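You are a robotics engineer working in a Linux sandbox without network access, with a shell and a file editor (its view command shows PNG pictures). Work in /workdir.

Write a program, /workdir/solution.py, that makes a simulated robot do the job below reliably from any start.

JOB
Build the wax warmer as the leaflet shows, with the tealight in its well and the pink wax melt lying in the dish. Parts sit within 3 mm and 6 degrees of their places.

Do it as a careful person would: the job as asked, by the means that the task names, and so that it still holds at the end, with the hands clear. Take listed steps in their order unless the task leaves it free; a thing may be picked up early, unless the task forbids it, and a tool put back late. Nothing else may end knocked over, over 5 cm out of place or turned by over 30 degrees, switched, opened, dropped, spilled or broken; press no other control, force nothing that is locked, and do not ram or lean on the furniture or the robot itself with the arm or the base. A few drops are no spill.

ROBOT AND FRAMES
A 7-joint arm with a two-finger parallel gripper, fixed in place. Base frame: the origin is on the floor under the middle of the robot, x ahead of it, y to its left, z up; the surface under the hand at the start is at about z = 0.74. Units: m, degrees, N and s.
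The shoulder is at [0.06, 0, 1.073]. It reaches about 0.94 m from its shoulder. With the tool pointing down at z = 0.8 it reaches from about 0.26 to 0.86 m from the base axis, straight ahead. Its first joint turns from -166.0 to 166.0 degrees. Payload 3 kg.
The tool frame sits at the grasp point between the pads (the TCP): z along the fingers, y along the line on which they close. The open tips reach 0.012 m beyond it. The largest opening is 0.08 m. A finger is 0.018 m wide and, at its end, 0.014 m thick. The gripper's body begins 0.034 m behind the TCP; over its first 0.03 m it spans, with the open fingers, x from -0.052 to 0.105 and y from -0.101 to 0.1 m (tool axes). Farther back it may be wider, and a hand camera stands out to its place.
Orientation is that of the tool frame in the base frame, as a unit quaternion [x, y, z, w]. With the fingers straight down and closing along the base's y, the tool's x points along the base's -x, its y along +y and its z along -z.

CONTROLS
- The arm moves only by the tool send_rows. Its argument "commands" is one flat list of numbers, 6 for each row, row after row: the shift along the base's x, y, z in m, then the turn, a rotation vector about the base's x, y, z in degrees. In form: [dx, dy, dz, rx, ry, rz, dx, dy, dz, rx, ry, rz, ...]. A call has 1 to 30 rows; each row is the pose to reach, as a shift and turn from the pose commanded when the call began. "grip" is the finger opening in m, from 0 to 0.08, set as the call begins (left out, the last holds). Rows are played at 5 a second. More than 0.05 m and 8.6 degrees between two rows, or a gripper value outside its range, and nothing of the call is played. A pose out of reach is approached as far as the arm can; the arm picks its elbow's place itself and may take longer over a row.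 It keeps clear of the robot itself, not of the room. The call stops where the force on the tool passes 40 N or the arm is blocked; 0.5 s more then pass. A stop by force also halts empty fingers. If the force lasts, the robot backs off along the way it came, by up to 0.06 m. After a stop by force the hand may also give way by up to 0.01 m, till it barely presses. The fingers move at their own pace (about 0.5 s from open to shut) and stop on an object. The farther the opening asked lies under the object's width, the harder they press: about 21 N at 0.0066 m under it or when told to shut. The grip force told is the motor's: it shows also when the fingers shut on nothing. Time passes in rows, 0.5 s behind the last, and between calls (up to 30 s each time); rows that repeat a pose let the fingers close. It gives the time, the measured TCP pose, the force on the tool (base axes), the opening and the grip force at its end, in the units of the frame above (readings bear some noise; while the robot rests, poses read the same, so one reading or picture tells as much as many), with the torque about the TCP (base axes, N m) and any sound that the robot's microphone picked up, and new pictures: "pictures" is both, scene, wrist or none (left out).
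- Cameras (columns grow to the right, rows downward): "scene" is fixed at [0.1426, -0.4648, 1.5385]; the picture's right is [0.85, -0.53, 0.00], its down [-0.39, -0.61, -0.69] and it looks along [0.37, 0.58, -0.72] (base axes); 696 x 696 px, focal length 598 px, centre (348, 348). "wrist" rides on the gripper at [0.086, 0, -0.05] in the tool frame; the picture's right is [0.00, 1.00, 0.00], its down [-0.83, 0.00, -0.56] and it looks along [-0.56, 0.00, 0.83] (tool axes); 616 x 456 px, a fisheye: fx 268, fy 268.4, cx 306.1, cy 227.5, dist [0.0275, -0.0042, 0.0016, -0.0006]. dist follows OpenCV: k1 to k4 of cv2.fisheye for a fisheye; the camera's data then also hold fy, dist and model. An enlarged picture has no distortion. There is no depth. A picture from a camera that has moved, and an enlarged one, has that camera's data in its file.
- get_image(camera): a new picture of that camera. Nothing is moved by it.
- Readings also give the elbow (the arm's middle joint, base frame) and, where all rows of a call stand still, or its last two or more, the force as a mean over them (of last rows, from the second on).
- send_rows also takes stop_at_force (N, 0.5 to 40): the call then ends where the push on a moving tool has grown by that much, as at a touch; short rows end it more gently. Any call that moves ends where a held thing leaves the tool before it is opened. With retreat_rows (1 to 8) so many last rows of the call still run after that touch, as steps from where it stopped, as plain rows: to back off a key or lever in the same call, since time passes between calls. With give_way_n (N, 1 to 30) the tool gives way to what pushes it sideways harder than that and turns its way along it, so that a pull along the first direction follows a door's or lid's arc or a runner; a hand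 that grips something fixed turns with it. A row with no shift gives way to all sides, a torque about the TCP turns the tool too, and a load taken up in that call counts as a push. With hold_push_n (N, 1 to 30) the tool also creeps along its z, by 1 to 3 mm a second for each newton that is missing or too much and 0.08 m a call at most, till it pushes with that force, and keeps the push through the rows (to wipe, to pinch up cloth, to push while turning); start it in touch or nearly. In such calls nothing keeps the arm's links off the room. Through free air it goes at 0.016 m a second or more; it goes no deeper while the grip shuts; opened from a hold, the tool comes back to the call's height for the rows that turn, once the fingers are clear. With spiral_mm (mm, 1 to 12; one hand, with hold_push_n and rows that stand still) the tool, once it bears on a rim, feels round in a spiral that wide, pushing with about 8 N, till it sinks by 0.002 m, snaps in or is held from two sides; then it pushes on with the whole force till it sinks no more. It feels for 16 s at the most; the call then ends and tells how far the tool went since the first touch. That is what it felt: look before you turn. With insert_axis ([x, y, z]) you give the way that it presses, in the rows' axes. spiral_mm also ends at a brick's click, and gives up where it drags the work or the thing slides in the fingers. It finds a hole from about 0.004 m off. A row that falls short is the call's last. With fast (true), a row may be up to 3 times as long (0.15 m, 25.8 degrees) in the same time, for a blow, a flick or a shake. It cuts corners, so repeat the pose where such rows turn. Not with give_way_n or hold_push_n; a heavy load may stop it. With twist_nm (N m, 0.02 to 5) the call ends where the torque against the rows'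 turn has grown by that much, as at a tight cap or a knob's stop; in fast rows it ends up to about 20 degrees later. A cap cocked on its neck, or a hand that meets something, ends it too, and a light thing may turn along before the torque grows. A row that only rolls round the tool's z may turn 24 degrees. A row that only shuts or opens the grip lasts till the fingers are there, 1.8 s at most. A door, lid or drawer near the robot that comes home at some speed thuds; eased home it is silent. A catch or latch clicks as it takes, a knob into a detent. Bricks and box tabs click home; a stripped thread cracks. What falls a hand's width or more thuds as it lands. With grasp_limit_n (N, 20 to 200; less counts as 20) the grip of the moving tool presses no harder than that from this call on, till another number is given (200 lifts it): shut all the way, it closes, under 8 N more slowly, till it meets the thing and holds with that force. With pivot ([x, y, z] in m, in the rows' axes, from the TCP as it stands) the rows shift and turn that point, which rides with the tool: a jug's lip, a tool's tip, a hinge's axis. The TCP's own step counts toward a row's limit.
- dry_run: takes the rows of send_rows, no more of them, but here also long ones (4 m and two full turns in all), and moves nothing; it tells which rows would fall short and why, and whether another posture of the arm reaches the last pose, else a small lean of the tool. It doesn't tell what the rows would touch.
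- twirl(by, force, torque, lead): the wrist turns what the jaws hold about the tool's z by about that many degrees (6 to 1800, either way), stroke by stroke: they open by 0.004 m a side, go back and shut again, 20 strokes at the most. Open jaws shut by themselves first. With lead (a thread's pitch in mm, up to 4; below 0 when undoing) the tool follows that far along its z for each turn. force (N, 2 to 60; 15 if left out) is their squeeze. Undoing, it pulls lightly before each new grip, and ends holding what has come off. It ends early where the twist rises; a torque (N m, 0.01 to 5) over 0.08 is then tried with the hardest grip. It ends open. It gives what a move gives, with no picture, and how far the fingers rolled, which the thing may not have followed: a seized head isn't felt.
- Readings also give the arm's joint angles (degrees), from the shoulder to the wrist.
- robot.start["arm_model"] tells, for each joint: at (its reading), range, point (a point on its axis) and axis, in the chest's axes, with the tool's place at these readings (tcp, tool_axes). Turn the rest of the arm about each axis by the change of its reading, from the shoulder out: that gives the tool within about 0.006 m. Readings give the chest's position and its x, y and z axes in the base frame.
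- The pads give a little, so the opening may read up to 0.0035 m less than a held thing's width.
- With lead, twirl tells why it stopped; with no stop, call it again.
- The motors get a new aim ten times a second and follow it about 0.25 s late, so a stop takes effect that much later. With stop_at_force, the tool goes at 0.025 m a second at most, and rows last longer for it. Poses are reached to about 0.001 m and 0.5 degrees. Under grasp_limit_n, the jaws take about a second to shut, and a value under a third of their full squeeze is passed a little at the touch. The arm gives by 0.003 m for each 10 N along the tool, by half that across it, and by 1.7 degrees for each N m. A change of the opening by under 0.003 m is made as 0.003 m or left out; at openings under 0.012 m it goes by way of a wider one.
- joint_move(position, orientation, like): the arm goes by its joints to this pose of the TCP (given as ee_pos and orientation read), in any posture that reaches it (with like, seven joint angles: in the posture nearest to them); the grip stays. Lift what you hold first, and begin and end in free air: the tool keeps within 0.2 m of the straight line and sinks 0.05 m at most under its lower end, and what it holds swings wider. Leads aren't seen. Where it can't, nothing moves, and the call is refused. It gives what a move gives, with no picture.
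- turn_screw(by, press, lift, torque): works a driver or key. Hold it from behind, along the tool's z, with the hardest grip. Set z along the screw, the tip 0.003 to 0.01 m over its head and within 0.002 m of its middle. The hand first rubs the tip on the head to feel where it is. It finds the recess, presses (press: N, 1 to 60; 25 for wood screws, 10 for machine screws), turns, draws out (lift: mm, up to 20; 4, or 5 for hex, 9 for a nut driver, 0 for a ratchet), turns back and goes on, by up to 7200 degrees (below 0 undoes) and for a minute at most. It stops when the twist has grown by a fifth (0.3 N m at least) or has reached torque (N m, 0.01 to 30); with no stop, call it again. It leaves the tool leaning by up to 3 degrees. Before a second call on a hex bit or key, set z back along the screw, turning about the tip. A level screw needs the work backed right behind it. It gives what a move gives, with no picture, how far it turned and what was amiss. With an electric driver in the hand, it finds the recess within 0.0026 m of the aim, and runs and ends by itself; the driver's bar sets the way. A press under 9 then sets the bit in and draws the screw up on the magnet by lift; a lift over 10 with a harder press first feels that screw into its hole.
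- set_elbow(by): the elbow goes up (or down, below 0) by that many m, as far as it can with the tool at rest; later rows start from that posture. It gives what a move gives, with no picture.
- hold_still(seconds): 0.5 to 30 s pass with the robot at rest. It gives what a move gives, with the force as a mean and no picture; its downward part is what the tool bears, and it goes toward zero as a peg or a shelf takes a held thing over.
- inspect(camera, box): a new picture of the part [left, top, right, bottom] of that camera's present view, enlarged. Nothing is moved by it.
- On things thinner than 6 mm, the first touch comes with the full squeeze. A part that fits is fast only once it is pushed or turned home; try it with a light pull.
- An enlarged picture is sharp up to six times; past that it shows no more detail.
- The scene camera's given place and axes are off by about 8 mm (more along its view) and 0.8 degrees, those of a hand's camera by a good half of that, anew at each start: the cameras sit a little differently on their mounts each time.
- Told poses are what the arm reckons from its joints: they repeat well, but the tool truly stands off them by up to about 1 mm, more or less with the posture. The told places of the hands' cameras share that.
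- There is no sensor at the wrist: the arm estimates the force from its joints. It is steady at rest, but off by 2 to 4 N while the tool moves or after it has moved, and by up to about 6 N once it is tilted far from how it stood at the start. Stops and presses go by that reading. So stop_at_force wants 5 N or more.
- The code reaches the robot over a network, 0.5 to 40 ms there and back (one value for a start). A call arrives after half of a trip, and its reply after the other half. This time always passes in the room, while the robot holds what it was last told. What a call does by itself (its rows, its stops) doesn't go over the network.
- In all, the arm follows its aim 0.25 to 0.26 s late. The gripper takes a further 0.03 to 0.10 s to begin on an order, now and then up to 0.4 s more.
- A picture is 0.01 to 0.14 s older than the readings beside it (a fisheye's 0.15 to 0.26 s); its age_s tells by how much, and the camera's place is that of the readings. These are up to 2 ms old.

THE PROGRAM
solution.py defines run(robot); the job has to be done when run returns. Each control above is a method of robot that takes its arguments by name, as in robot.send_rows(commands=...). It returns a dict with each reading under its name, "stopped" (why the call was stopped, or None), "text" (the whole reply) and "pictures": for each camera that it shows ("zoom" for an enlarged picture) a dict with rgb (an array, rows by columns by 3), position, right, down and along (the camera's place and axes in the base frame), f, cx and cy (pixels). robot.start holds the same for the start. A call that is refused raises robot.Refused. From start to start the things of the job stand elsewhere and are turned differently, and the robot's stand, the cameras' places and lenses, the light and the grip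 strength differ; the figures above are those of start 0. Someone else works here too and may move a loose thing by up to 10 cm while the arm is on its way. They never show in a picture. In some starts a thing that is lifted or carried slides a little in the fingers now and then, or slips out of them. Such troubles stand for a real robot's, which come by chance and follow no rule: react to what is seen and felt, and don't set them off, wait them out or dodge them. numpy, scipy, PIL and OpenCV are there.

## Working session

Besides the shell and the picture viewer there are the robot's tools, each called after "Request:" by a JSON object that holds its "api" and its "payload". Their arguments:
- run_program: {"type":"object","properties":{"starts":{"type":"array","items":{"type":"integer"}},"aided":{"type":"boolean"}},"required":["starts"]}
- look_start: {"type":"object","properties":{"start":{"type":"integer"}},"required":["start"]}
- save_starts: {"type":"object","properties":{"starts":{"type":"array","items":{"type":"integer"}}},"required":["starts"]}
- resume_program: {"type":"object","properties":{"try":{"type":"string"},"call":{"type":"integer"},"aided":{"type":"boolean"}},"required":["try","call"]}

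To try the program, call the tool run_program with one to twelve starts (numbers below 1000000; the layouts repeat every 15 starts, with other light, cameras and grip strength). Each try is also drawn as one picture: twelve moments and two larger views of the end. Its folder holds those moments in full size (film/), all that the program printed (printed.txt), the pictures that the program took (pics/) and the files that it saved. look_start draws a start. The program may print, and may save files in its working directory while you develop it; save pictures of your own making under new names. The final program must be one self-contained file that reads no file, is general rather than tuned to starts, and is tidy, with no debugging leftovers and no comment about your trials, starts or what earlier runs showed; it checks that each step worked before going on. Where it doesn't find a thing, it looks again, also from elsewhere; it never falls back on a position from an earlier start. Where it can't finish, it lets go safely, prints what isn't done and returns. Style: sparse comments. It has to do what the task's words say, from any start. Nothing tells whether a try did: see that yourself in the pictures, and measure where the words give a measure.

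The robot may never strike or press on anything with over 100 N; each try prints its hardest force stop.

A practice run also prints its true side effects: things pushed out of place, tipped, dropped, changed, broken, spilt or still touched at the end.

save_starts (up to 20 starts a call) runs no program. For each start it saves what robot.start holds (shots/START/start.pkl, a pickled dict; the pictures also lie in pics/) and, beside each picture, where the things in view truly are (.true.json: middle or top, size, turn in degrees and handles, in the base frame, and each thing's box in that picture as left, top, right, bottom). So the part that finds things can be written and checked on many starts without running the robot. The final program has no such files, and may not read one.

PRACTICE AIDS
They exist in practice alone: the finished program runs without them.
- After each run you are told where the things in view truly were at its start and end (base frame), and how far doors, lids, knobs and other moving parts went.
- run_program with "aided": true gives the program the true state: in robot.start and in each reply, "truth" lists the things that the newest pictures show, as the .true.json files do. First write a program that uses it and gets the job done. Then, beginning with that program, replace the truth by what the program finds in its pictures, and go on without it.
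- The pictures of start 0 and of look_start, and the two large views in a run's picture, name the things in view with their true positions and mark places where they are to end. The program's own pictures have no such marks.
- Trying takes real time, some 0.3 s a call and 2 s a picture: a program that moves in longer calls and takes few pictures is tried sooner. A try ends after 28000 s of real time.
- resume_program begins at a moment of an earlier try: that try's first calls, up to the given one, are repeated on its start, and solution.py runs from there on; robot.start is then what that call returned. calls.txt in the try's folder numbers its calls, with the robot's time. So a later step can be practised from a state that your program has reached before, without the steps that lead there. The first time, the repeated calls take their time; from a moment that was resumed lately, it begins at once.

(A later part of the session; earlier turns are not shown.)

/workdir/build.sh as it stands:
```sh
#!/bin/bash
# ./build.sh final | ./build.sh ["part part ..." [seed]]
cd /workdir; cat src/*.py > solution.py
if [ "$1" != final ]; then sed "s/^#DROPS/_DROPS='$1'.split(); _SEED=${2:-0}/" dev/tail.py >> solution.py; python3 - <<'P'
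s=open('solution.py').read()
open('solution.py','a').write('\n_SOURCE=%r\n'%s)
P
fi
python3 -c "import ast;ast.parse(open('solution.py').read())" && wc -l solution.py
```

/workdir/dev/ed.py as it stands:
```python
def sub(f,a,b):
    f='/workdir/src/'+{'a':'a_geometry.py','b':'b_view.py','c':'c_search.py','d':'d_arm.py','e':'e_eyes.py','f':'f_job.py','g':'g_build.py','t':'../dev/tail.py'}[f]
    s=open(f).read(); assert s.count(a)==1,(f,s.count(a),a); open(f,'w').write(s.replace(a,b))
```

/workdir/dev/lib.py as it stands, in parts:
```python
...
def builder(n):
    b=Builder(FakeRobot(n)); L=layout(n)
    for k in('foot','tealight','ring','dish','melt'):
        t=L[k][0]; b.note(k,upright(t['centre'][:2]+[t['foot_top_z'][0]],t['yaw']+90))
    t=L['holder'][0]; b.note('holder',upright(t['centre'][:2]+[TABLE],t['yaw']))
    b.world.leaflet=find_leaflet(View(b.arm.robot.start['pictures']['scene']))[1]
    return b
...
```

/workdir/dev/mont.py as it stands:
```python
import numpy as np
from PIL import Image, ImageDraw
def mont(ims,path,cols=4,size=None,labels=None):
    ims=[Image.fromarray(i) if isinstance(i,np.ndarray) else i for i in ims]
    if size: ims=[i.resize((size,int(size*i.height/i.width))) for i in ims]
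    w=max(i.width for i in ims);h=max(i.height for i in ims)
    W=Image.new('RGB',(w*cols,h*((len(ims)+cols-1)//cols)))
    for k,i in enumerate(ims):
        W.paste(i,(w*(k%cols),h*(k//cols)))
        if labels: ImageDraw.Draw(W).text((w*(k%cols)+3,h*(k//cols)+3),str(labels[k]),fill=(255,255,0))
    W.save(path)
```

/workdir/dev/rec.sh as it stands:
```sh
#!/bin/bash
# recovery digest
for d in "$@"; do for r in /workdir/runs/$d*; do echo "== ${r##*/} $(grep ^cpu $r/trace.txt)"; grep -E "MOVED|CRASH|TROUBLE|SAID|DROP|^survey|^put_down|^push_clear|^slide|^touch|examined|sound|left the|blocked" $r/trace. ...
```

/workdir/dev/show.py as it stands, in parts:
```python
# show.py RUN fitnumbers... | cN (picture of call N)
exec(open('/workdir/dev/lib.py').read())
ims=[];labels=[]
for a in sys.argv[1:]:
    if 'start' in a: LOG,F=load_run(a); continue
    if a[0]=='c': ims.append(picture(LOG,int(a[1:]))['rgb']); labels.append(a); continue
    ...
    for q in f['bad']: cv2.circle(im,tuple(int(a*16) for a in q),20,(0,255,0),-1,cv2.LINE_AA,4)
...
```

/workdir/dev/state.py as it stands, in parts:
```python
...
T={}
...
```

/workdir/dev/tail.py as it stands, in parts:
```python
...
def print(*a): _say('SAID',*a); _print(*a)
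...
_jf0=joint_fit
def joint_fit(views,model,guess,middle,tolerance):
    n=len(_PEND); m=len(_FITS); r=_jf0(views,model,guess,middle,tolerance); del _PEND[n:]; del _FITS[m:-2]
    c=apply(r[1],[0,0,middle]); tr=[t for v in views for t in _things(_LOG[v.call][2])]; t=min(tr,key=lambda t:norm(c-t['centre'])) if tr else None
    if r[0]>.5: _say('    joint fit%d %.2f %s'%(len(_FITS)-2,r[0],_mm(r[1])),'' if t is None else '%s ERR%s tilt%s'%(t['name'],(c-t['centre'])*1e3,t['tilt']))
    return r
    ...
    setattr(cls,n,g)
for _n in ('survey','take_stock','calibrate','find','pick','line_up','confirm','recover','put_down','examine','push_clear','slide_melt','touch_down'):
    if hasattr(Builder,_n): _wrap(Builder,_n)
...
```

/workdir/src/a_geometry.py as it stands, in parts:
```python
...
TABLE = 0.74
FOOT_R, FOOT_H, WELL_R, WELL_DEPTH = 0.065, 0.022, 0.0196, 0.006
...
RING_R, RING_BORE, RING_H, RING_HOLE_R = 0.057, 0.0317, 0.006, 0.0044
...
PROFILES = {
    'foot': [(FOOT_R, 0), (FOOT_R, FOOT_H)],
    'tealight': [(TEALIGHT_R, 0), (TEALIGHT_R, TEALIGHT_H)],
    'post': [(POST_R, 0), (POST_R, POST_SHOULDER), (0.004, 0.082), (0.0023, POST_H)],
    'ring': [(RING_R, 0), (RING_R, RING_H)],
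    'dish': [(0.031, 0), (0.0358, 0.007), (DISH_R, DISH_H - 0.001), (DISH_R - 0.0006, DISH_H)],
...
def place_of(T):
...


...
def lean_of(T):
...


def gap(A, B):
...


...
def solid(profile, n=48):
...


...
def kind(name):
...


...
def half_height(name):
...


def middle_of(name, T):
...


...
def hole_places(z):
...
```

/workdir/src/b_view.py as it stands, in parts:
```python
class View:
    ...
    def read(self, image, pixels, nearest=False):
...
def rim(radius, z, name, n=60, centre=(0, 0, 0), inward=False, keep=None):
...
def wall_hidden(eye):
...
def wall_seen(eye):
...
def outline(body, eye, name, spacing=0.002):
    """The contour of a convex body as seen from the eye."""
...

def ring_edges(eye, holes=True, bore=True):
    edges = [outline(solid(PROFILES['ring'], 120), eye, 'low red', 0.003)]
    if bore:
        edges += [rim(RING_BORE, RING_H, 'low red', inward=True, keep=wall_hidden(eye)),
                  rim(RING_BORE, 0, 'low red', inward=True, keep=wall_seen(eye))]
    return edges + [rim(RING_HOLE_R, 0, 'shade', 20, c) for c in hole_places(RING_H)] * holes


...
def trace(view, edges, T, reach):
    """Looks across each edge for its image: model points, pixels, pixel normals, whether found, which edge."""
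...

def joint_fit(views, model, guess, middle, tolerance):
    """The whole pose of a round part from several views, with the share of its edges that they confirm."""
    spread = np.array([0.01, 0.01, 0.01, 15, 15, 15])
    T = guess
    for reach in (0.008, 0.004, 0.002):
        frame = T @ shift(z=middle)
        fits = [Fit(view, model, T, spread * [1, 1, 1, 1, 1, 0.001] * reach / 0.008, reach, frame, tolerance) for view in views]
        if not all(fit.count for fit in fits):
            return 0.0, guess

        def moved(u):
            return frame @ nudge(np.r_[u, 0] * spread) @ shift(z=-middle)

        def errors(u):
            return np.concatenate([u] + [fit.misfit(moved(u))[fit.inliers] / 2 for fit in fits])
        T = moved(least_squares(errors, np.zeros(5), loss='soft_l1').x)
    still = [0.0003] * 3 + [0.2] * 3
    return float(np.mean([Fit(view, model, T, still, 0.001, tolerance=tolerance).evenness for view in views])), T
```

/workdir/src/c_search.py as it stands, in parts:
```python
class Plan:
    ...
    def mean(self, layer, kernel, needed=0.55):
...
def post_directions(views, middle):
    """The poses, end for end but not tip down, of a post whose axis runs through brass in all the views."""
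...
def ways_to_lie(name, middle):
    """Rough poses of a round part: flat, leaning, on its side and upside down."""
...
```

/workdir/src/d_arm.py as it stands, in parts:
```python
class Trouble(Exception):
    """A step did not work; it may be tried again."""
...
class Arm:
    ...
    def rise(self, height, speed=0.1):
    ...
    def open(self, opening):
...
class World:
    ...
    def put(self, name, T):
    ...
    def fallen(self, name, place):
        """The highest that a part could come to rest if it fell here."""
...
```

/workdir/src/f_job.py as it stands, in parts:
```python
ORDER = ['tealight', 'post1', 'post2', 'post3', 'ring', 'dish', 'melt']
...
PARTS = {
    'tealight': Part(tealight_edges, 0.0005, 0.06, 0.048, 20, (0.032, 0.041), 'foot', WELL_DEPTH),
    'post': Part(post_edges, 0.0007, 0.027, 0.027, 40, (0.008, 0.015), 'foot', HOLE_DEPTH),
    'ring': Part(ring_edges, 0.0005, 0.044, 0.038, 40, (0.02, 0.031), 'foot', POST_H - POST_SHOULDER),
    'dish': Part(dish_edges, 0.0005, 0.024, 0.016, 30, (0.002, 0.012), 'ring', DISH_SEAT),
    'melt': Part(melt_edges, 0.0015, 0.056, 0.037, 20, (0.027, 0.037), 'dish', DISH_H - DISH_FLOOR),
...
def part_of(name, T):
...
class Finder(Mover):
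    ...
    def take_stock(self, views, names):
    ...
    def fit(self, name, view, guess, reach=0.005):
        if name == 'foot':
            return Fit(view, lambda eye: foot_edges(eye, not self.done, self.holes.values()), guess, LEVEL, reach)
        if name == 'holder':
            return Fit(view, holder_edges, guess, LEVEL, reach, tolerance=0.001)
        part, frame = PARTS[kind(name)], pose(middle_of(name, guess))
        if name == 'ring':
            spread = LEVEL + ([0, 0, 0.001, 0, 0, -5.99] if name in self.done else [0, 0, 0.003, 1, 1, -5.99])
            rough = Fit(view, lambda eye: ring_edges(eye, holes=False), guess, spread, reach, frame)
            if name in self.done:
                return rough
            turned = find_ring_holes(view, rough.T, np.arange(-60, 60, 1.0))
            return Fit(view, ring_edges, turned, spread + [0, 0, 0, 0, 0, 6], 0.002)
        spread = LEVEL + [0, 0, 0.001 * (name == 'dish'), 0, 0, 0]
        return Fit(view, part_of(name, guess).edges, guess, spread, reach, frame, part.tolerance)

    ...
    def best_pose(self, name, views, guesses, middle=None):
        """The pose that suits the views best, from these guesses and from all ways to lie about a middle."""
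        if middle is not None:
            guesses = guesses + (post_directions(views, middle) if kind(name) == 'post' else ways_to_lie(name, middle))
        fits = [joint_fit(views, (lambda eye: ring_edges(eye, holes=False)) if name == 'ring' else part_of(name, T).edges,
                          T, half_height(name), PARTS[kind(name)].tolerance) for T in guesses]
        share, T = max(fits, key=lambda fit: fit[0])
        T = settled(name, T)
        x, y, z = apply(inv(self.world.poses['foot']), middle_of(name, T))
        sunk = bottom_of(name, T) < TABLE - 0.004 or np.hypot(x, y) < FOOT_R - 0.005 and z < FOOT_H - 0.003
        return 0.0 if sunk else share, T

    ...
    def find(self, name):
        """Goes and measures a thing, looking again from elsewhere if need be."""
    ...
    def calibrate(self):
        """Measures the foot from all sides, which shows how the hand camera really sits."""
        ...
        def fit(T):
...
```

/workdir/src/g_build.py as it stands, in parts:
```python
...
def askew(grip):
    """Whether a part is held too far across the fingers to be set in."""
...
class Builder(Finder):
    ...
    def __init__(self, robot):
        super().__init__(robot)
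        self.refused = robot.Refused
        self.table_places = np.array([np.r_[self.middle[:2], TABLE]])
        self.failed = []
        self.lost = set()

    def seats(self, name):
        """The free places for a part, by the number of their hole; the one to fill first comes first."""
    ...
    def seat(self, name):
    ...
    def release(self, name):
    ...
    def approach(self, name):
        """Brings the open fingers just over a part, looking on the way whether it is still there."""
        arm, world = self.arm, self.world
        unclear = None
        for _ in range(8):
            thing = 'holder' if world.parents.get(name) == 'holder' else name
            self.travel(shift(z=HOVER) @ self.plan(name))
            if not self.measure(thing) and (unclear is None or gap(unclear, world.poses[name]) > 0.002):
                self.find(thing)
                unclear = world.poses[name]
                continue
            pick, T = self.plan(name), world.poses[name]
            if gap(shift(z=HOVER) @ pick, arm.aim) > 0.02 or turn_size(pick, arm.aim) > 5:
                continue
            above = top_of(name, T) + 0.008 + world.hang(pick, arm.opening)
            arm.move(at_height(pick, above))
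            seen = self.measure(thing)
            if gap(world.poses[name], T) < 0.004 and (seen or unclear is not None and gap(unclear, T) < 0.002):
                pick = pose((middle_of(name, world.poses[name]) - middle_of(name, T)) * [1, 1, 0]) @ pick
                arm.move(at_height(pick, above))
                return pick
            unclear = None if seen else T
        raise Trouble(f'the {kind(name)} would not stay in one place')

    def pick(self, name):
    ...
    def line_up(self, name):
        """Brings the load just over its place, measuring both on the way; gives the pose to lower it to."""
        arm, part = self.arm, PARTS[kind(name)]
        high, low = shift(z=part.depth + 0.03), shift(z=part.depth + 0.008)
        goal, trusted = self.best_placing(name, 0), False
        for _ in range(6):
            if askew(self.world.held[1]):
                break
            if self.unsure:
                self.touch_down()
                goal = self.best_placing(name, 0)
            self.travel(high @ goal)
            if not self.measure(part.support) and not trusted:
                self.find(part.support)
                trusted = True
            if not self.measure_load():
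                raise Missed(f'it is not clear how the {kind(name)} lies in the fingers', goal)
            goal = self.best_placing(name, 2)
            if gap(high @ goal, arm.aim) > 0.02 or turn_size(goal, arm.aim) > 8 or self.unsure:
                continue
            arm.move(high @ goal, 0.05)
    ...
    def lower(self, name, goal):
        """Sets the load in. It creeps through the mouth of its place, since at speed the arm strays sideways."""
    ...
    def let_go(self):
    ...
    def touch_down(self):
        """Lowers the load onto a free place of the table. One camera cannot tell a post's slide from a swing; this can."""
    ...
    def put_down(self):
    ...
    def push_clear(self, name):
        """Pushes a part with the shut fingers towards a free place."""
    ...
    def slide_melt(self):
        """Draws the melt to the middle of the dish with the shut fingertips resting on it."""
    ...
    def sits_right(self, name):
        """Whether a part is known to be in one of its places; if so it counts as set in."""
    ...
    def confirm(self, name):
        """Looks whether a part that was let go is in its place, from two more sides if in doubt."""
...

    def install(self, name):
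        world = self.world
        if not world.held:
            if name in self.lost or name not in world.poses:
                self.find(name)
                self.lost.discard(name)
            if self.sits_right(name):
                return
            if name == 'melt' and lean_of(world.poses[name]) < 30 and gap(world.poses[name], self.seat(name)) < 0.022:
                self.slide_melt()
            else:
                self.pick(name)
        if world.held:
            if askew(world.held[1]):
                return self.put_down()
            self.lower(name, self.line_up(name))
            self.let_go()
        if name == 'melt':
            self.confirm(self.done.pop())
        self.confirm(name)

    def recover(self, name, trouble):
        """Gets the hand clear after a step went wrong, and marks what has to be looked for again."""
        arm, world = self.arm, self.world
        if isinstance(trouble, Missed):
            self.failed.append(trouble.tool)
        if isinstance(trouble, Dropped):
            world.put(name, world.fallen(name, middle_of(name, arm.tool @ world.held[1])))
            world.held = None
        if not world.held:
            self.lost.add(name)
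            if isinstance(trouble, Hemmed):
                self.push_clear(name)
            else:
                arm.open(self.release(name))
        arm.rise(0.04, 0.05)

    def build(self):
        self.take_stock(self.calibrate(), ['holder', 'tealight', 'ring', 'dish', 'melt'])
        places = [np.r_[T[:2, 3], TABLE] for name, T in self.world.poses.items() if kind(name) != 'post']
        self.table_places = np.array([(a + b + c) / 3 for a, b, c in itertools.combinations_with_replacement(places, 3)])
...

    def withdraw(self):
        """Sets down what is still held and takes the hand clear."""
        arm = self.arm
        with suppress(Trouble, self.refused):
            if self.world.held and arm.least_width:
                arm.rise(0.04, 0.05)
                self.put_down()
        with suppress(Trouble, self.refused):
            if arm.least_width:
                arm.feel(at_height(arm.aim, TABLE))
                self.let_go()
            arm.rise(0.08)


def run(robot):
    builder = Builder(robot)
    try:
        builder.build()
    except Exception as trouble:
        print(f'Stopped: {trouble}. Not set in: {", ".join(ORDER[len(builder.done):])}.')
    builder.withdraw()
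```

```bash
cd /workdir && N=30 dev/rec.sh 025; grep -v "joint fit" runs/025_start34/trace.txt | sed -n '8,50p' | cut -c1-150
```

```text
== 025_start34 cpu 30 calls 121
ex True [ 664.3 -149.5  768.5] lean 180.0 yaw -140
put_down
touch_down
#28 t330 rows18  [ 662.9 -159.   820.8] F [-1.5 -2.4 -1.1] w26.2 stopped in row 12: the held thing left the tool
MOVED wax dish [0.641, -0.12, 0.755] -39.0 180
ex True [ 640.7 -119.4  768.5] lean 180.0 yaw -115
ex True [ 640.8 -119.4  768.5] lean 180.0 yaw -122
put_down
touch_down
MOVED wax dish [0.672, -0.172, 0.755] -117.0 0
ex True [ 672.2 -171.7  740. ] lean 0.0 yaw 180
pick dish
  #9 t291 rows2 {'grip': 0.08} [ 664.5 -149.7  894.1] F [ 0.8 -2.2 -0.9] w80.0 
  #10 t296 rows13  [ 661.4 -155.4  848.2] F [ 0.5 -2.2 -1.5] w80.0 
    fit28 @11 fit dish zoom q0.57 e0.34 n125 [ 665.  -148.2  766.1] lean 179.9 yaw -131 d[ 0.6  1.3 -2.4] ERR[ 1.   1.8 -3.4] tilt180 x5
find dish
examine dish
  #12 t298 rows10  [ 665.  -149.9  894. ] F [-1.7 -0.7 -0.7] w80.0 
  #14 t303 rows18  [ 664.7 -149.8  894.4] F [-0.2 -1.7 -1.2] w80.0 
  #16 t306 rows3  [ 664.7 -149.8  894.4] F [-0.2 -1.7 -1.2] w80.0 
  #18 t310 rows18  [ 665.  -149.1  894.3] F [ 0.5 -1.2 -0.2] w80.0 
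    examined True [ 664.3 -149.5  768.5] lean 180.0 yaw -140
  #20 t316 rows10  [ 661.1 -155.8  847.6] F [ 1.  -2.8 -0.8] w80.0 
    fit61 @21 fit dish zoom q0.58 e0.34 n126 [ 665.1 -148.3  766.1] lean 179.9 yaw -138 d[ 0.8  1.2 -2.4] ERR[ 1.1  1.7 -3.4] tilt180 x5
  #22 t319 rows7  [ 661.  -155.5  791. ] F [ 2.  -2.5 -1.4] w80.0 
    fit66 @23 fit dish zoom q0.73 e0.73 n139 [ 665.  -148.5  768. ] lean 179.9 yaw -140 d[ 0.7  1.  -0.5] ERR[ 1.   1.5 -1.5] tilt180 x5
  #24 t320 rows3  [ 661.8 -154.8  791.4] F [ 0.5 -2.4 -0.9] w80.0 
  #25 t322 rows5 {'stop_at_force': 7.0} [ 662.3 -154.5  767.4] F [ 0.4 -1.6  0. ] w80.0 
  #26 t324 rows5 {'grip': 0.0, 'grasp_limit_n': 30} [ 662.1 -154.5  767.3] F [ 0.3 -1.7 -0.1] w74.6 
  #27 t326 rows8  [ 661.6 -154.   792.5] F [ 0.  -2.3 -3.9] w74.6 
put_down
touch_down
  #28 t330 rows18  [ 662.9 -159.   820.8] F [-1.5 -2.4 -1.1] w26.2 stopped in row 12: the held thing left the tool
TROUBLE Dropped it slipped out of the fingers
recover dish
  #29 t331 rows2 {'grip': 0.0302} [ 662.9 -159.1  820.6] F [-1.2 -2.1 -0.5] w30.4 
  #30 t334 rows9  [ 662.7 -158.9  860.7] F [-0.1 -2.6 -1.1] w30.4 
find dish
examine dish
  #31 t336 rows12  [ 664.5 -148.1  894.6] F [ 0.7 -0.4 -1.2] w30.4 
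  MOVED wax dish [0.664, -0.15, 0.755] [0.641, -0.12, 0.755] -1.0 -39.0 180
  #33 t341 rows18  [ 664.1 -149.   894.2] F [ 0.1 -2.3 -1.9] w30.4 
  #35 t343 rows3  [ 640.8 -119.2  894.2] F [ 1.7 -1.8 -0.8] w30.4 
  #37 t348 rows18  [ 640.8 -118.9  894.1] F [ 1.7 -1.3 -0.7] w30.4 
    examined True [ 640.7 -119.4  768.5] lean 180.0 yaw -115
pick dish
  #39 t350 rows2 {'grip': 0.08} [ 640.9 -118.9  894.1] F [ 1.7 -1.3 -0.7] w79.7 
  #40 t355 rows14  [ 641.7 -125.9  847.9] F [ 1.4 -1.1 -2.2] w79.7 
    fit99 @41 fit dish zoom q0.59 e0.37 n127 [ 640.6 -117.9  766.1] lean 179.9 yaw -114 d[-0.   1.4 -2.4] ERR[-0.4  2.  -3.4] tilt180 x5
find dish
examine dish
  #42 t358 rows9  [ 640.7 -119.3  895. ] F [ 0.9 -1.7 -2.1] w79.7 
  #44 t362 rows18  [ 640.7 -119.8  894.5] F [ 2.3 -0.7  0. ] w79.7 
  #46 t364 rows3  [ 640.7 -119.8  894.5] F [ 2.3 -0.6  0. ] w79.7 
```

```bash
cd /workdir && python3 - <<'E'
exec(open('dev/ed.py').read())
s=open('src/g_build.py').read()
a=s.index("    def install(self, name):"); b=s.index("    def withdraw(self):")
new='''    def install(self, name):
        """Takes a part one step on: into its place, or onto the table if it is in the way or held askew."""
        world = self.world
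        if not world.held:
            if name in self.lost or name not in world.poses:
                self.find(name)
                self.lost.discard(name)
            if name not in self.in_the_way and self.sits_right(name):
                return
            if name == 'melt' and lean_of(world.poses[name]) < 30 and gap(world.poses[name], self.seat(name)) < 0.022:
                self.slide_melt()
            else:
                self.pick(name)
        if world.held:
            if name in self.in_the_way or askew(world.held[1]):
                return self.put_down()
            self.lower(name, self.line_up(name))
            self.let_go()
        if name == 'melt':
            self.confirm(self.done.pop())
        self.confirm(name)

    def make_room(self, name):
        """A part that has fallen between the posts is freed by taking the nearest one out again, any other by a push."""
        poses = self.world.poses
        middle = middle_of(name, poses[name])
        if 'ring' in self.done or not self.holes or norm((middle - place_of(poses['foot']))[:2]) > FOOT_R + 0.015:
            return self.push_clear(name)
        post = min(self.holes, key=lambda n: norm(place_of(poses[n]) - middle))
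        self.in_the_way = [post] + (self.in_the_way or [name])
        self.done.remove(post)
        del self.holes[post]

    def recover(self, name, trouble):
        """Gets the hand clear after a step went wrong, and marks what has to be looked for again."""
        arm, world = self.arm, self.world
        if isinstance(trouble, Missed):
            self.failed.append(trouble.tool)
        if isinstance(trouble, Dropped):
            world.put(name, world.fallen(name, middle_of(name, arm.tool @ world.held[1])))
            world.held = None
        if not world.held:
            self.lost.add(name)
            if isinstance(trouble, Hemmed):
                self.make_room(name)
            else:
                arm.open(self.release(name))
        arm.rise(0.04, 0.05)

    @property
    def to_do(self):
        return [name for name in ORDER if name not in self.done]

    def build(self):
        self.take_stock(self.calibrate(), ['holder', 'tealight', 'ring', 'dish', 'melt'])
        places = [np.r_[T[:2, 3], TABLE] for name, T in self.world.poses.items() if kind(name) != 'post']
        self.table_places = np.mean(list(itertools.combinations_with_replacement(places, 3)), axis=1)
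        tries, last = dict.fromkeys(ORDER, 0), None
        while self.to_do:
            name = (self.in_the_way + self.to_do)[0]
            tries[name] += 1
            if tries[name] > 14:
                raise last or Trouble(f'the {kind(name)} could not be turned upright')
            try:
                if self.world.held and tries[name] % 4 == 0:
                    self.put_down()
                else:
                    self.install(name)
            except (Trouble, self.refused) as trouble:
                last = trouble
                with suppress(Trouble, self.refused):
                    self.recover(name, trouble)

'''
open('src/g_build.py','w').write(s[:a]+new+s[b:])
sub('g','''        self.touch_down()
        self.lost.add(self.world.held[0])
        self.let_go()
''','''        name = self.world.held[0]
        self.touch_down()
        self.let_go()
        self.lost.add(name)
        self.in_the_way = [other for other in self.in_the_way if other != name]
''')
sub('g',"        self.lost = set()\n","        self.lost = set()\n        self.in_the_way = []\n")
sub('g','''{", ".join(ORDER[len(builder.done):])}''','''{", ".join(builder.to_do)}''')
sub('g',"thing = 'holder' if world.parents.get(name) == 'holder' else name","thing = world.parents.get(name, name)")
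sub('t',"'slide_melt','touch_down')","'slide_melt','touch_down','make_room')")
E
sed -i 's/\^touch|/^touch|^make_room|/' dev/rec.sh; sed -n '130,136p' runs/023_start31/calls.txt; ./build.sh && python3 dev/state.py 023_start31 133 4
```

```text
130 180.3 s send_rows
131 183.4 s send_rows
132 184.4 s send_rows
133 185.9 s send_rows
134 187.0 s send_rows
135 189.3 s send_rows
136 191.0 s send_rows
2218 solution.py
{'foot': array([500., 612., 740.]), 'tealight': array([500., 612., 756.]), 'holder': array([351., 536., 740.]), 'ring': array([528., 585., 766.]), 'dish': array([766., 357., 740.]), 'melt': array([256., 808., 740.]), 'rest': array([644., 466., 740.]), 'post1': array([529., 647., 747.]), 'post2': array([454., 620., 747.]), 'post3': array([515., 569., 747.])}
```

Request:
{"api": "resume_program", "payload": {"try": "023_start31", "call": 135, "aided": true}}

```text
start 31: the program ran to its end; ended at 423 s after 166 calls; force stops 0; side effects: none; picture: runs/026_start31/film.png
truly, at the start (base frame, m): warmer foot middle [0.499, 0.612, 0.751], turned -40.0 degrees; brass post middle [0.31, 0.554, 0.788], turned -24.0 degrees; brass post middle [0.351, 0.536, 0.788], turned -24.0 degrees; brass post middle [0.392, 0.517, 0.788], turned -24.0 degrees; tealight middle [0.281, 0.698, 0.748], turned 176.0 degrees; dish ring middle [0.644, 0.466, 0.755], turned 2.0 degrees; wax dish middle [0.766, 0.357, 0.755], turned 133.0 degrees; wax melt middle [0.256, 0.808, 0.748], turned 23.0 degrees; post holder middle [0.351, 0.536, 0.751], turned -24.0 degrees; ring rest middle [0.644, 0.466, 0.746], turned -18.0 degrees
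truly, at the end (base frame, m): warmer foot middle [0.5, 0.612, 0.751], turned -40.0 degrees; brass post middle [0.515, 0.569, 0.789], turned 16.0 degrees; brass post middle [0.454, 0.62, 0.79], turned 6.0 degrees; brass post middle [0.529, 0.647, 0.789], turned -74.0 degrees; tealight middle [0.5, 0.612, 0.764], turned 166.0 degrees; dish ring middle [0.499, 0.612, 0.827], turned 80.0 degrees; wax dish middle [0.499, 0.611, 0.836], turned 165.0 degrees; wax melt middle [0.498, 0.61, 0.842], turned 3.0 degrees; post holder middle [0.351, 0.535, 0.751], turned -24.0 degrees; ring rest middle [0.644, 0.466, 0.746], turned -18.0 degrees; leaflet middle [0.78, 0.734, 0.873], turned -43.0 degrees
```

```bash
cd /workdir && N=30 dev/rec.sh 026; grep -n -B3 -A3 "TROUBLE Trouble the post does not sit" runs/021_start26/trace.txt | cut -c1-130; grep -A10 "confirm post3" runs/021_start26/trace.txt | cut -c1-120 | head; sed -n '139,143p' runs/021_start26/calls.txt
```

```text
== 026_start31 cpu 19 calls 164
TROUBLE Hemmed the ring cannot be reached
make_room ring
put_down
touch_down
ex True [526.9 585.3 766.5] lean 11.4 yaw -178
put_down
touch_down
MOVED dish ring [0.488, 0.477, 0.743] 84.0 0
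ex True [287.9 717.2 740. ] lean 0.0 yaw -0
ex True [488.  476.7 740. ] lean 0.0 yaw -0
180-    joint fit165 0.58 [494.7 507.6 766.3] lean 88.1 yaw -4 brass post ERR[-1.1  0.3 -0.3] tilt90
181-    examined True [489.2 424.4 768.1] lean 90.0 yaw 86
182-    fit167 @153 fit foot zoom q0.83 e0.90 n195 [467.3 460.5 740.1] lean 0.2 yaw 30 d[-0. -0.  0.] ERR[-1.7  0.5  0.1] tilt0 x5
183:TROUBLE Trouble the post does not sit right
184-recover post3
185-  #154 t208 rows2 {'grip': 0.0339} [491.9 467.2 908.3] F [ 0.1 -0.5 -0.1] w33.9 
186-  #155 t210 rows9  [492.2 467.1 947.8] F [-0.7  0.2 -0.7] w33.9 
confirm post3
    fit149 @143 fit foot zoom q0.83 e0.90 n94 [467.3 460.5 740.1] lean 0.2 yaw 30 d[-0.1 -0.2  0. ] ERR[-1.7  0.5  0.1] 
    fit154 @144 confirm post zoom q0.10 e0.16 n16 [467.4 414.2 744.8] lean 4.3 yaw 0 d[ 0.4 -0.4 -2.3] ERR[-26.9 -47.9  
find post3
examine post3
  #145 t195 rows4  [466.9 414.4 933.3] F [ 0.1 -0.5 -0.3] w29.9 
  #147 t200 rows18  [467.2 414.6 934. ] F [-0.4 -0.3  0. ] w29.9 
    joint fit157 0.66 [495.5 507.8 764.1] lean 85.7 yaw -5 brass post ERR[-0.8  0.6 -0.7] tilt90
    joint fit159 0.70 [489.2 424.7 769.7] lean 92.1 yaw -4 brass post ERR[-0.8  2.1  0.1] tilt90
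  #149 t201 rows4  [491.6 466.6 907.6] F [-0.6 -1.  -0.1] w29.9 
139 188.6 s send_rows
140 190.7 s send_rows
141 191.8 s send_rows
142 193.9 s send_rows
143 193.9 s inspect
```

```bash
cd /workdir && ./build.sh stop_ring && python3 dev/state.py 021_start26 142 3
```

```text
2218 solution.py
{'foot': array([467., 461., 740.]), 'tealight': array([468., 460., 756.]), 'holder': array([498., 601., 740.]), 'ring': array([620., 360., 752.]), 'dish': array([605., 142., 740.]), 'melt': array([296., 423., 740.]), 'rest': array([620., 360., 740.]), 'post1': array([507., 483., 747.]), 'post2': array([428., 484., 747.]), 'post3': array([467., 415., 740.])}
```

Request:
{"api": "resume_program", "payload": {"try": "021_start26", "call": 143, "aided": true}}

```text
start 26: the program ran to its end; ended at 587 s after 266 calls; force stops 0; side effects: none; picture: runs/027_start26/film.png
truly, at the start (base frame, m): warmer foot middle [0.469, 0.46, 0.751], turned -60.0 degrees; brass post middle [0.467, 0.631, 0.788], turned -44.0 degrees; brass post middle [0.5, 0.6, 0.788], turned -44.0 degrees; brass post middle [0.532, 0.569, 0.788], turned -44.0 degrees; tealight middle [0.412, 0.786, 0.748], turned -116.0 degrees; dish ring middle [0.62, 0.36, 0.755], turned -42.0 degrees; wax dish middle [0.605, 0.142, 0.755], turned 140.0 degrees; wax melt middle [0.296, 0.423, 0.748], turned -3.0 degrees
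truly, at the end (base frame, m): warmer foot middle [0.469, 0.46, 0.751], turned -60.0 degrees; brass post middle [0.468, 0.413, 0.789], turned -143.0 degrees; brass post middle [0.429, 0.483, 0.789], turned -105.0 degrees; brass post middle [0.509, 0.482, 0.789], turned -103.0 degrees; tealight middle [0.468, 0.46, 0.764], turned -15.0 degrees; dish ring middle [0.62, 0.36, 0.755], turned -42.0 degrees; wax dish middle [0.605, 0.142, 0.755], turned 140.0 degrees; wax melt middle [0.296, 0.423, 0.748], turned -3.0 degrees; ring rest middle [0.62, 0.36, 0.746], turned -62.0 degrees; post holder middle [0.499, 0.6, 0.751], turned -44.0 degrees; leaflet middle [0.709, 0.654, 0.873], turned -32.0 degrees
```

```bash
cd /workdir && N=30 dev/rec.sh 027
```

```text
== 027_start26 cpu 38 calls 264
TROUBLE Hemmed the post cannot be reached
make_room post3
put_down
touch_down
ex True [490.1 424.9 763.8] lean 90.0 yaw 86
TROUBLE Hemmed the post cannot be reached
make_room post3
put_down
touch_down
ex True [490.3 424.7 763.8] lean 90.0 yaw 86
TROUBLE Hemmed the post cannot be reached
make_room post3
push_clear post3
TROUBLE Trouble the post cannot be pushed clear
ex True [495.5 508.4 763.7] lean 90.0 yaw -94
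TROUBLE Hemmed the post cannot be reached
make_room post3
push_clear post3
TROUBLE Trouble the post cannot be pushed clear
ex True [490.3 424.8 763.6] lean 90.0 yaw 86
TROUBLE Hemmed the post cannot be reached
make_room post3
push_clear post3
TROUBLE Trouble the post cannot be pushed clear
ex True [490.2 424.7 764.1] lean 90.0 yaw 86
TROUBLE Hemmed the post cannot be reached
make_room post3
push_clear post3
TROUBLE Trouble the post cannot be pushed clear
ex True [490.2 425.  763.9] lean 90.0 yaw 86
```

```bash
cd /workdir && N=60 dev/rec.sh 027 | tail -22; grep -B9 -m1 "examined True" runs/027_start26/trace.txt | cut -c1-150
```

```text
TROUBLE Trouble the post cannot be pushed clear
ex True [490.2 426.9 763.5] lean 90.0 yaw 86
TROUBLE Hemmed the post cannot be reached
make_room post3
push_clear post3
TROUBLE Trouble the post cannot be pushed clear
ex True [490.1 424.8 763.7] lean 90.0 yaw 86
TROUBLE Hemmed the post cannot be reached
make_room post3
push_clear post3
TROUBLE Trouble the post cannot be pushed clear
ex True [495.6 508.1 768. ] lean 90.0 yaw -95
TROUBLE Hemmed the post cannot be reached
make_room post3
push_clear post3
TROUBLE Trouble the post cannot be pushed clear
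ex True [489.  424.3 768. ] lean 90.0 yaw 86
put_down
touch_down
ex True [501.3 235.2 740. ] lean 0.0 yaw -0
ex True [398.1 329.  740. ] lean 0.0 yaw 0
ex True [563.  247.2 740. ] lean 0.0 yaw 0
examine post3
  #1 t196 rows4  [467.  414.8 922.2] F [-0.4 -0.9 -0.6] w29.9 
  #3 t201 rows18  [466.9 415.3 922.6] F [-1.  -0.6  0.4] w29.9 
    joint fit4 0.60 [489.5 428.6 769.8] lean 94.0 yaw -4 brass post ERR[-0.4  5.9 -1.2] tilt90
  #5 t203 rows4  [492.5 470.6 908.1] F [-0.5 -2.6  0.3] w29.9 
  #7 t207 rows18  [492.6 470.9 908.1] F [ 0.2 -0.3 -0.5] w29.9 
    joint fit6 0.93 [488.8 424.5 769.6] lean 90.7 yaw -94 brass post ERR[-1.4  1.9  1.1] tilt90
    joint fit8 0.96 [488.8 424.5 769.6] lean 90.6 yaw -4 brass post ERR[-1.4  1.9  1.1] tilt90
    joint fit10 0.56 [494.3 507.5 767.9] lean 88.7 yaw -4 brass post ERR[-1.5  0.1  0.8] tilt90
    examined True [488.8 424.5 768. ] lean 90.0 yaw 86
```

```bash
cd /workdir && grep -E "^examine|joint fit|examined|TROUBLE|rows18" runs/027_start26/trace.txt | sed -n '14,34p' | cut -c1-150; python3 - <<'E'
exec(open('/workdir/dev/lib.py').read())
import re
tr=open('runs/027_start26/trace.txt').read().split('examine post3')[2]
print(re.findall(r'joint fit(\d+) (\S+)',tr)[:8])
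E
```

```text
    joint fit25 0.83 [489.  423.5 768.5] lean 90.2 yaw -4 brass post ERR[-1.2  0.9  0.4] tilt90
  #33 t248 rows18  [491.9 465.6 908.1] F [-1.3 -0.4  0.6] w26.9 
    joint fit29 0.56 [488.8 428.1 769.1] lean 95.0 yaw -94 brass post ERR[-0.4  5.3 -2.6] tilt90
    joint fit31 0.67 [490.1 424.9 763.6] lean 89.7 yaw -4 brass post ERR[-0.2  2.3 -4.2] tilt90
    examined True [490.1 424.9 763.8] lean 90.0 yaw 86
TROUBLE Hemmed the post cannot be reached
examine post3
  #55 t284 rows18  [493.1 467.1 904.2] F [-2.2 -0.3  1. ] w26.9 
    joint fit46 0.84 [489.  423.4 768.8] lean 90.3 yaw -94 brass post ERR[-1.3  0.8  0.6] tilt90
    joint fit48 0.82 [489.1 423.4 768.8] lean 90.3 yaw -4 brass post ERR[-1.3  0.8  0.6] tilt90
  #59 t290 rows18  [491.6 466.3 907.8] F [-0.9 -0.1  0. ] w26.9 
    joint fit52 0.64 [488.8 424.3 768.6] lean 93.6 yaw -94 brass post ERR[-0.6  1.5 -2. ] tilt90
    joint fit54 0.67 [490.3 424.7 763.6] lean 89.7 yaw -4 brass post ERR[ 0.   2.1 -4.2] tilt90
    examined True [490.3 424.7 763.8] lean 90.0 yaw 86
TROUBLE Hemmed the post cannot be reached
TROUBLE Trouble the post cannot be pushed clear
examine post3
  #64 t298 rows18  [492.7 467.1 903.5] F [-0.7  0.5  1.1] w26.9 
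    joint fit58 0.86 [489.1 423.7 768.5] lean 90.2 yaw -94 brass post ERR[-1.2  1.1  0.4] tilt90
    joint fit60 0.87 [489.1 423.6 768.5] lean 90.2 yaw -4 brass post ERR[-1.2  1.   0.4] tilt90
  #68 t304 rows18  [491.8 465.8 908.4] F [-0.8  1.1  1.6] w26.9 
[('23', '0.82'), ('25', '0.83'), ('29', '0.56'), ('31', '0.67')]
```

```bash
cd /workdir && python3 dev/show.py 027_start26 23 24 31 32
```

```text
(no output)
```

View /workdir/a.png

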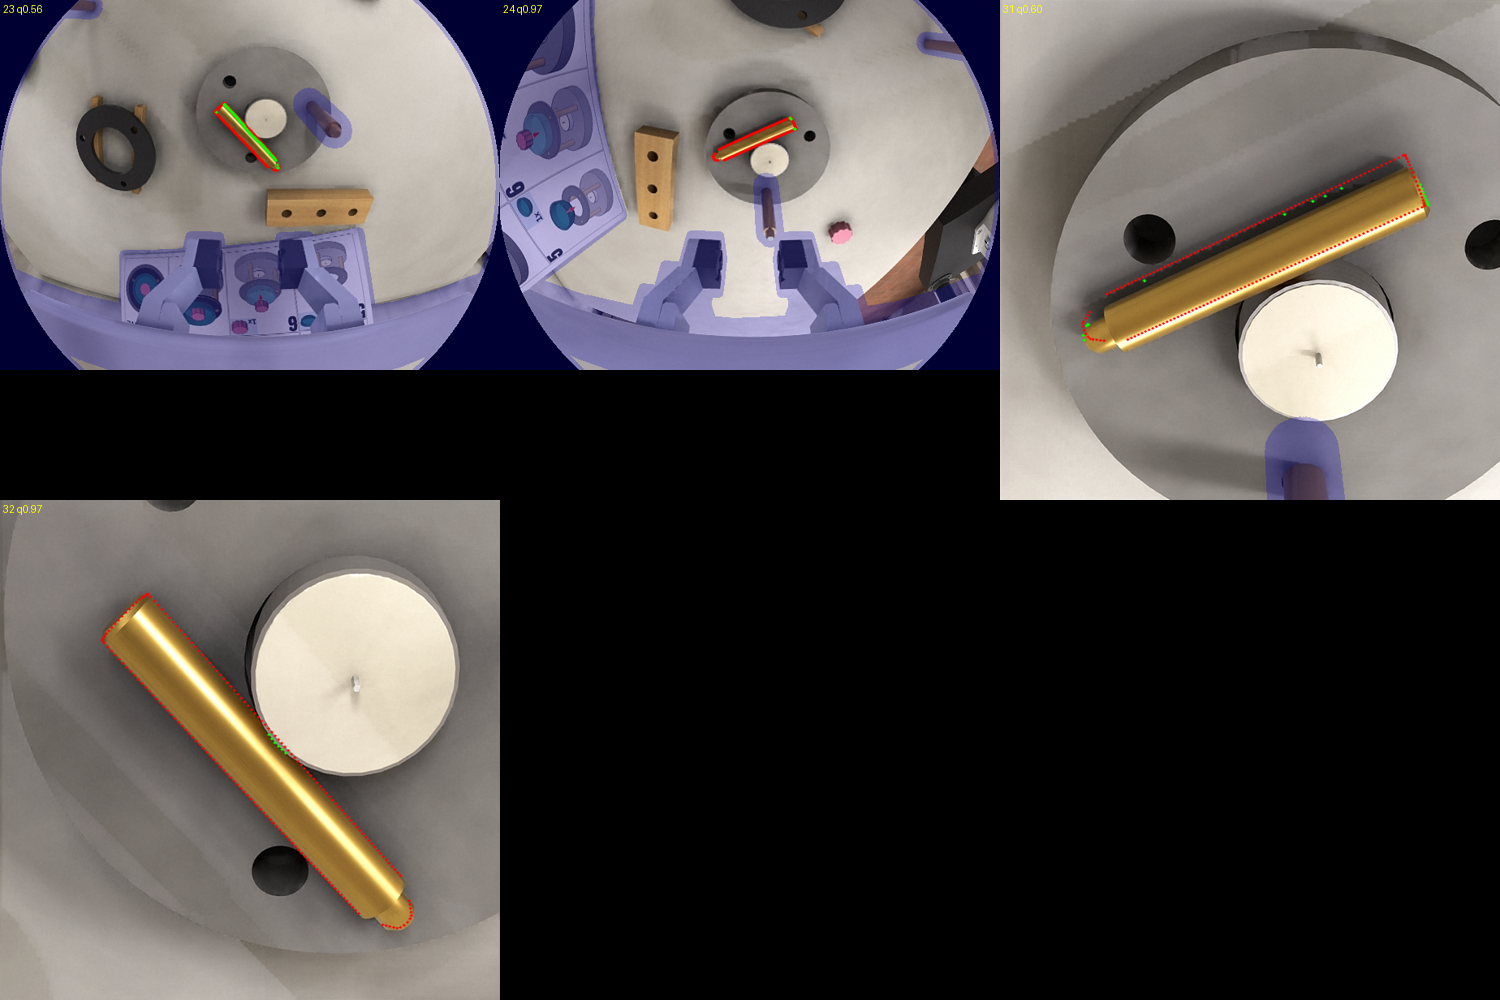

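```bash
cd /workdir && python3 - <<'E'
exec(open('dev/ed.py').read())
sub('b','''def joint_fit(views, model, guess, middle, tolerance):''','''def joint_fit(views, model, guess, middle, tolerance, first_reach):''')
sub('b','''    for reach in (0.008, 0.004, 0.002):''','''    for reach in np.geomspace(first_reach, 0.002, 3):''')
sub('f','''        if middle is not None:
            guesses = guesses + (post_directions(views, middle) if kind(name) == 'post' else ways_to_lie(name, middle))
        fits = [joint_fit(views, (lambda eye: ring_edges(eye, holes=False)) if name == 'ring' else part_of(name, T).edges,
                          T, half_height(name), PARTS[kind(name)].tolerance) for T in guesses]
        share, T = max(fits, key=lambda fit: fit[0])
''','''        def fit(T, reach):
            part = part_of(name, T)
            model = plain_ring_edges if name == 'ring' else part.edges
            return joint_fit(views, model, T, half_height(name), part.tolerance, reach)
        fits = [fit(T, reach) for T in guesses for reach in (0.002, 0.008)]
        if middle is not None:
            rough = post_directions(views, middle) if kind(name) == 'post' else ways_to_lie(name, middle)
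            fits += [fit(T, 0.008) for T in rough]
        share, T = max(fits, key=lambda found: found[0])
''')
sub('b','''def ring_edges(eye, holes=True, bore=True):
    edges = [outline(solid(PROFILES['ring'], 120), eye, 'low red', 0.003)]
    if bore:
        edges += [rim(RING_BORE, RING_H, 'low red', inward=True, keep=wall_hidden(eye)),
                  rim(RING_BORE, 0, 'low red', inward=True, keep=wall_seen(eye))]
    return edges + [rim(RING_HOLE_R, 0, 'shade', 20, c) for c in hole_places(RING_H)] * holes
''','''def plain_ring_edges(eye):
    return [outline(solid(PROFILES['ring'], 120), eye, 'low red', 0.003),
            rim(RING_BORE, RING_H, 'low red', inward=True, keep=wall_hidden(eye)),
            rim(RING_BORE, 0, 'low red', inward=True, keep=wall_seen(eye))]


def ring_edges(eye):
    return plain_ring_edges(eye) + [rim(RING_HOLE_R, 0, 'shade', 20, c) for c in hole_places(RING_H)]
''')
for f in ('src/f_job.py','src/g_build.py'):
    s=open(f).read(); s=s.replace("lambda eye: ring_edges(eye, holes=False)","plain_ring_edges"); open(f,'w').write(s)
sub('t',"def joint_fit(views,model,guess,middle,tolerance):","def joint_fit(views,model,guess,middle,*a):")
sub('t',"_jf0(views,model,guess,middle,tolerance)","_jf0(views,model,guess,middle,*a)")
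E
grep -n "holes=\|bore=" src/*.py; ./build.sh stop_ring && python3 dev/state.py 021_start26 142 3 >/dev/null
```

```text
2224 solution.py
```

Request:
{"api": "resume_program", "payload": {"try": "021_start26", "call": 143, "aided": true}}

```text
start 26: the program ran to its end; ended at 428 s after 161 calls; force stops 0; side effects: none; picture: runs/028_start26/film.png
truly, at the start (base frame, m): warmer foot middle [0.469, 0.46, 0.751], turned -60.0 degrees; brass post middle [0.467, 0.631, 0.788], turned -44.0 degrees; brass post middle [0.5, 0.6, 0.788], turned -44.0 degrees; brass post middle [0.532, 0.569, 0.788], turned -44.0 degrees; tealight middle [0.412, 0.786, 0.748], turned -116.0 degrees; dish ring middle [0.62, 0.36, 0.755], turned -42.0 degrees; wax dish middle [0.605, 0.142, 0.755], turned 140.0 degrees; wax melt middle [0.296, 0.423, 0.748], turned -3.0 degrees
truly, at the end (base frame, m): warmer foot middle [0.469, 0.46, 0.751], turned -61.0 degrees; brass post middle [0.468, 0.413, 0.789], turned -145.0 degrees; brass post middle [0.429, 0.483, 0.789], turned -94.0 degrees; brass post middle [0.509, 0.482, 0.789], turned -106.0 degrees; tealight middle [0.468, 0.46, 0.764], turned -15.0 degrees; dish ring middle [0.62, 0.36, 0.755], turned -42.0 degrees; wax dish middle [0.605, 0.142, 0.755], turned 140.0 degrees; wax melt middle [0.296, 0.423, 0.748], turned -3.0 degrees; ring rest middle [0.62, 0.36, 0.746], turned -62.0 degrees; post holder middle [0.499, 0.6, 0.751], turned -44.0 degrees; leaflet middle [0.709, 0.654, 0.873], turned -32.0 degrees
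```

```bash
cd /workdir && N=30 dev/rec.sh 028; ./build.sh final
```

```text
== 028_start26 cpu 15 calls 159
TROUBLE Hemmed the post cannot be reached
make_room post3
put_down
touch_down
ex True [488.9 424.  768. ] lean 90.0 yaw 86
put_down
touch_down
ex True [501.7 235.3 740. ] lean 0.0 yaw -0
ex True [404.6 328.4 740. ] lean 0.0 yaw 0
TROUBLE Missed the post did not go in
put_down
touch_down
ex True [501.3 235.8 740. ] lean 0.0 yaw -0
2077 solution.py
```

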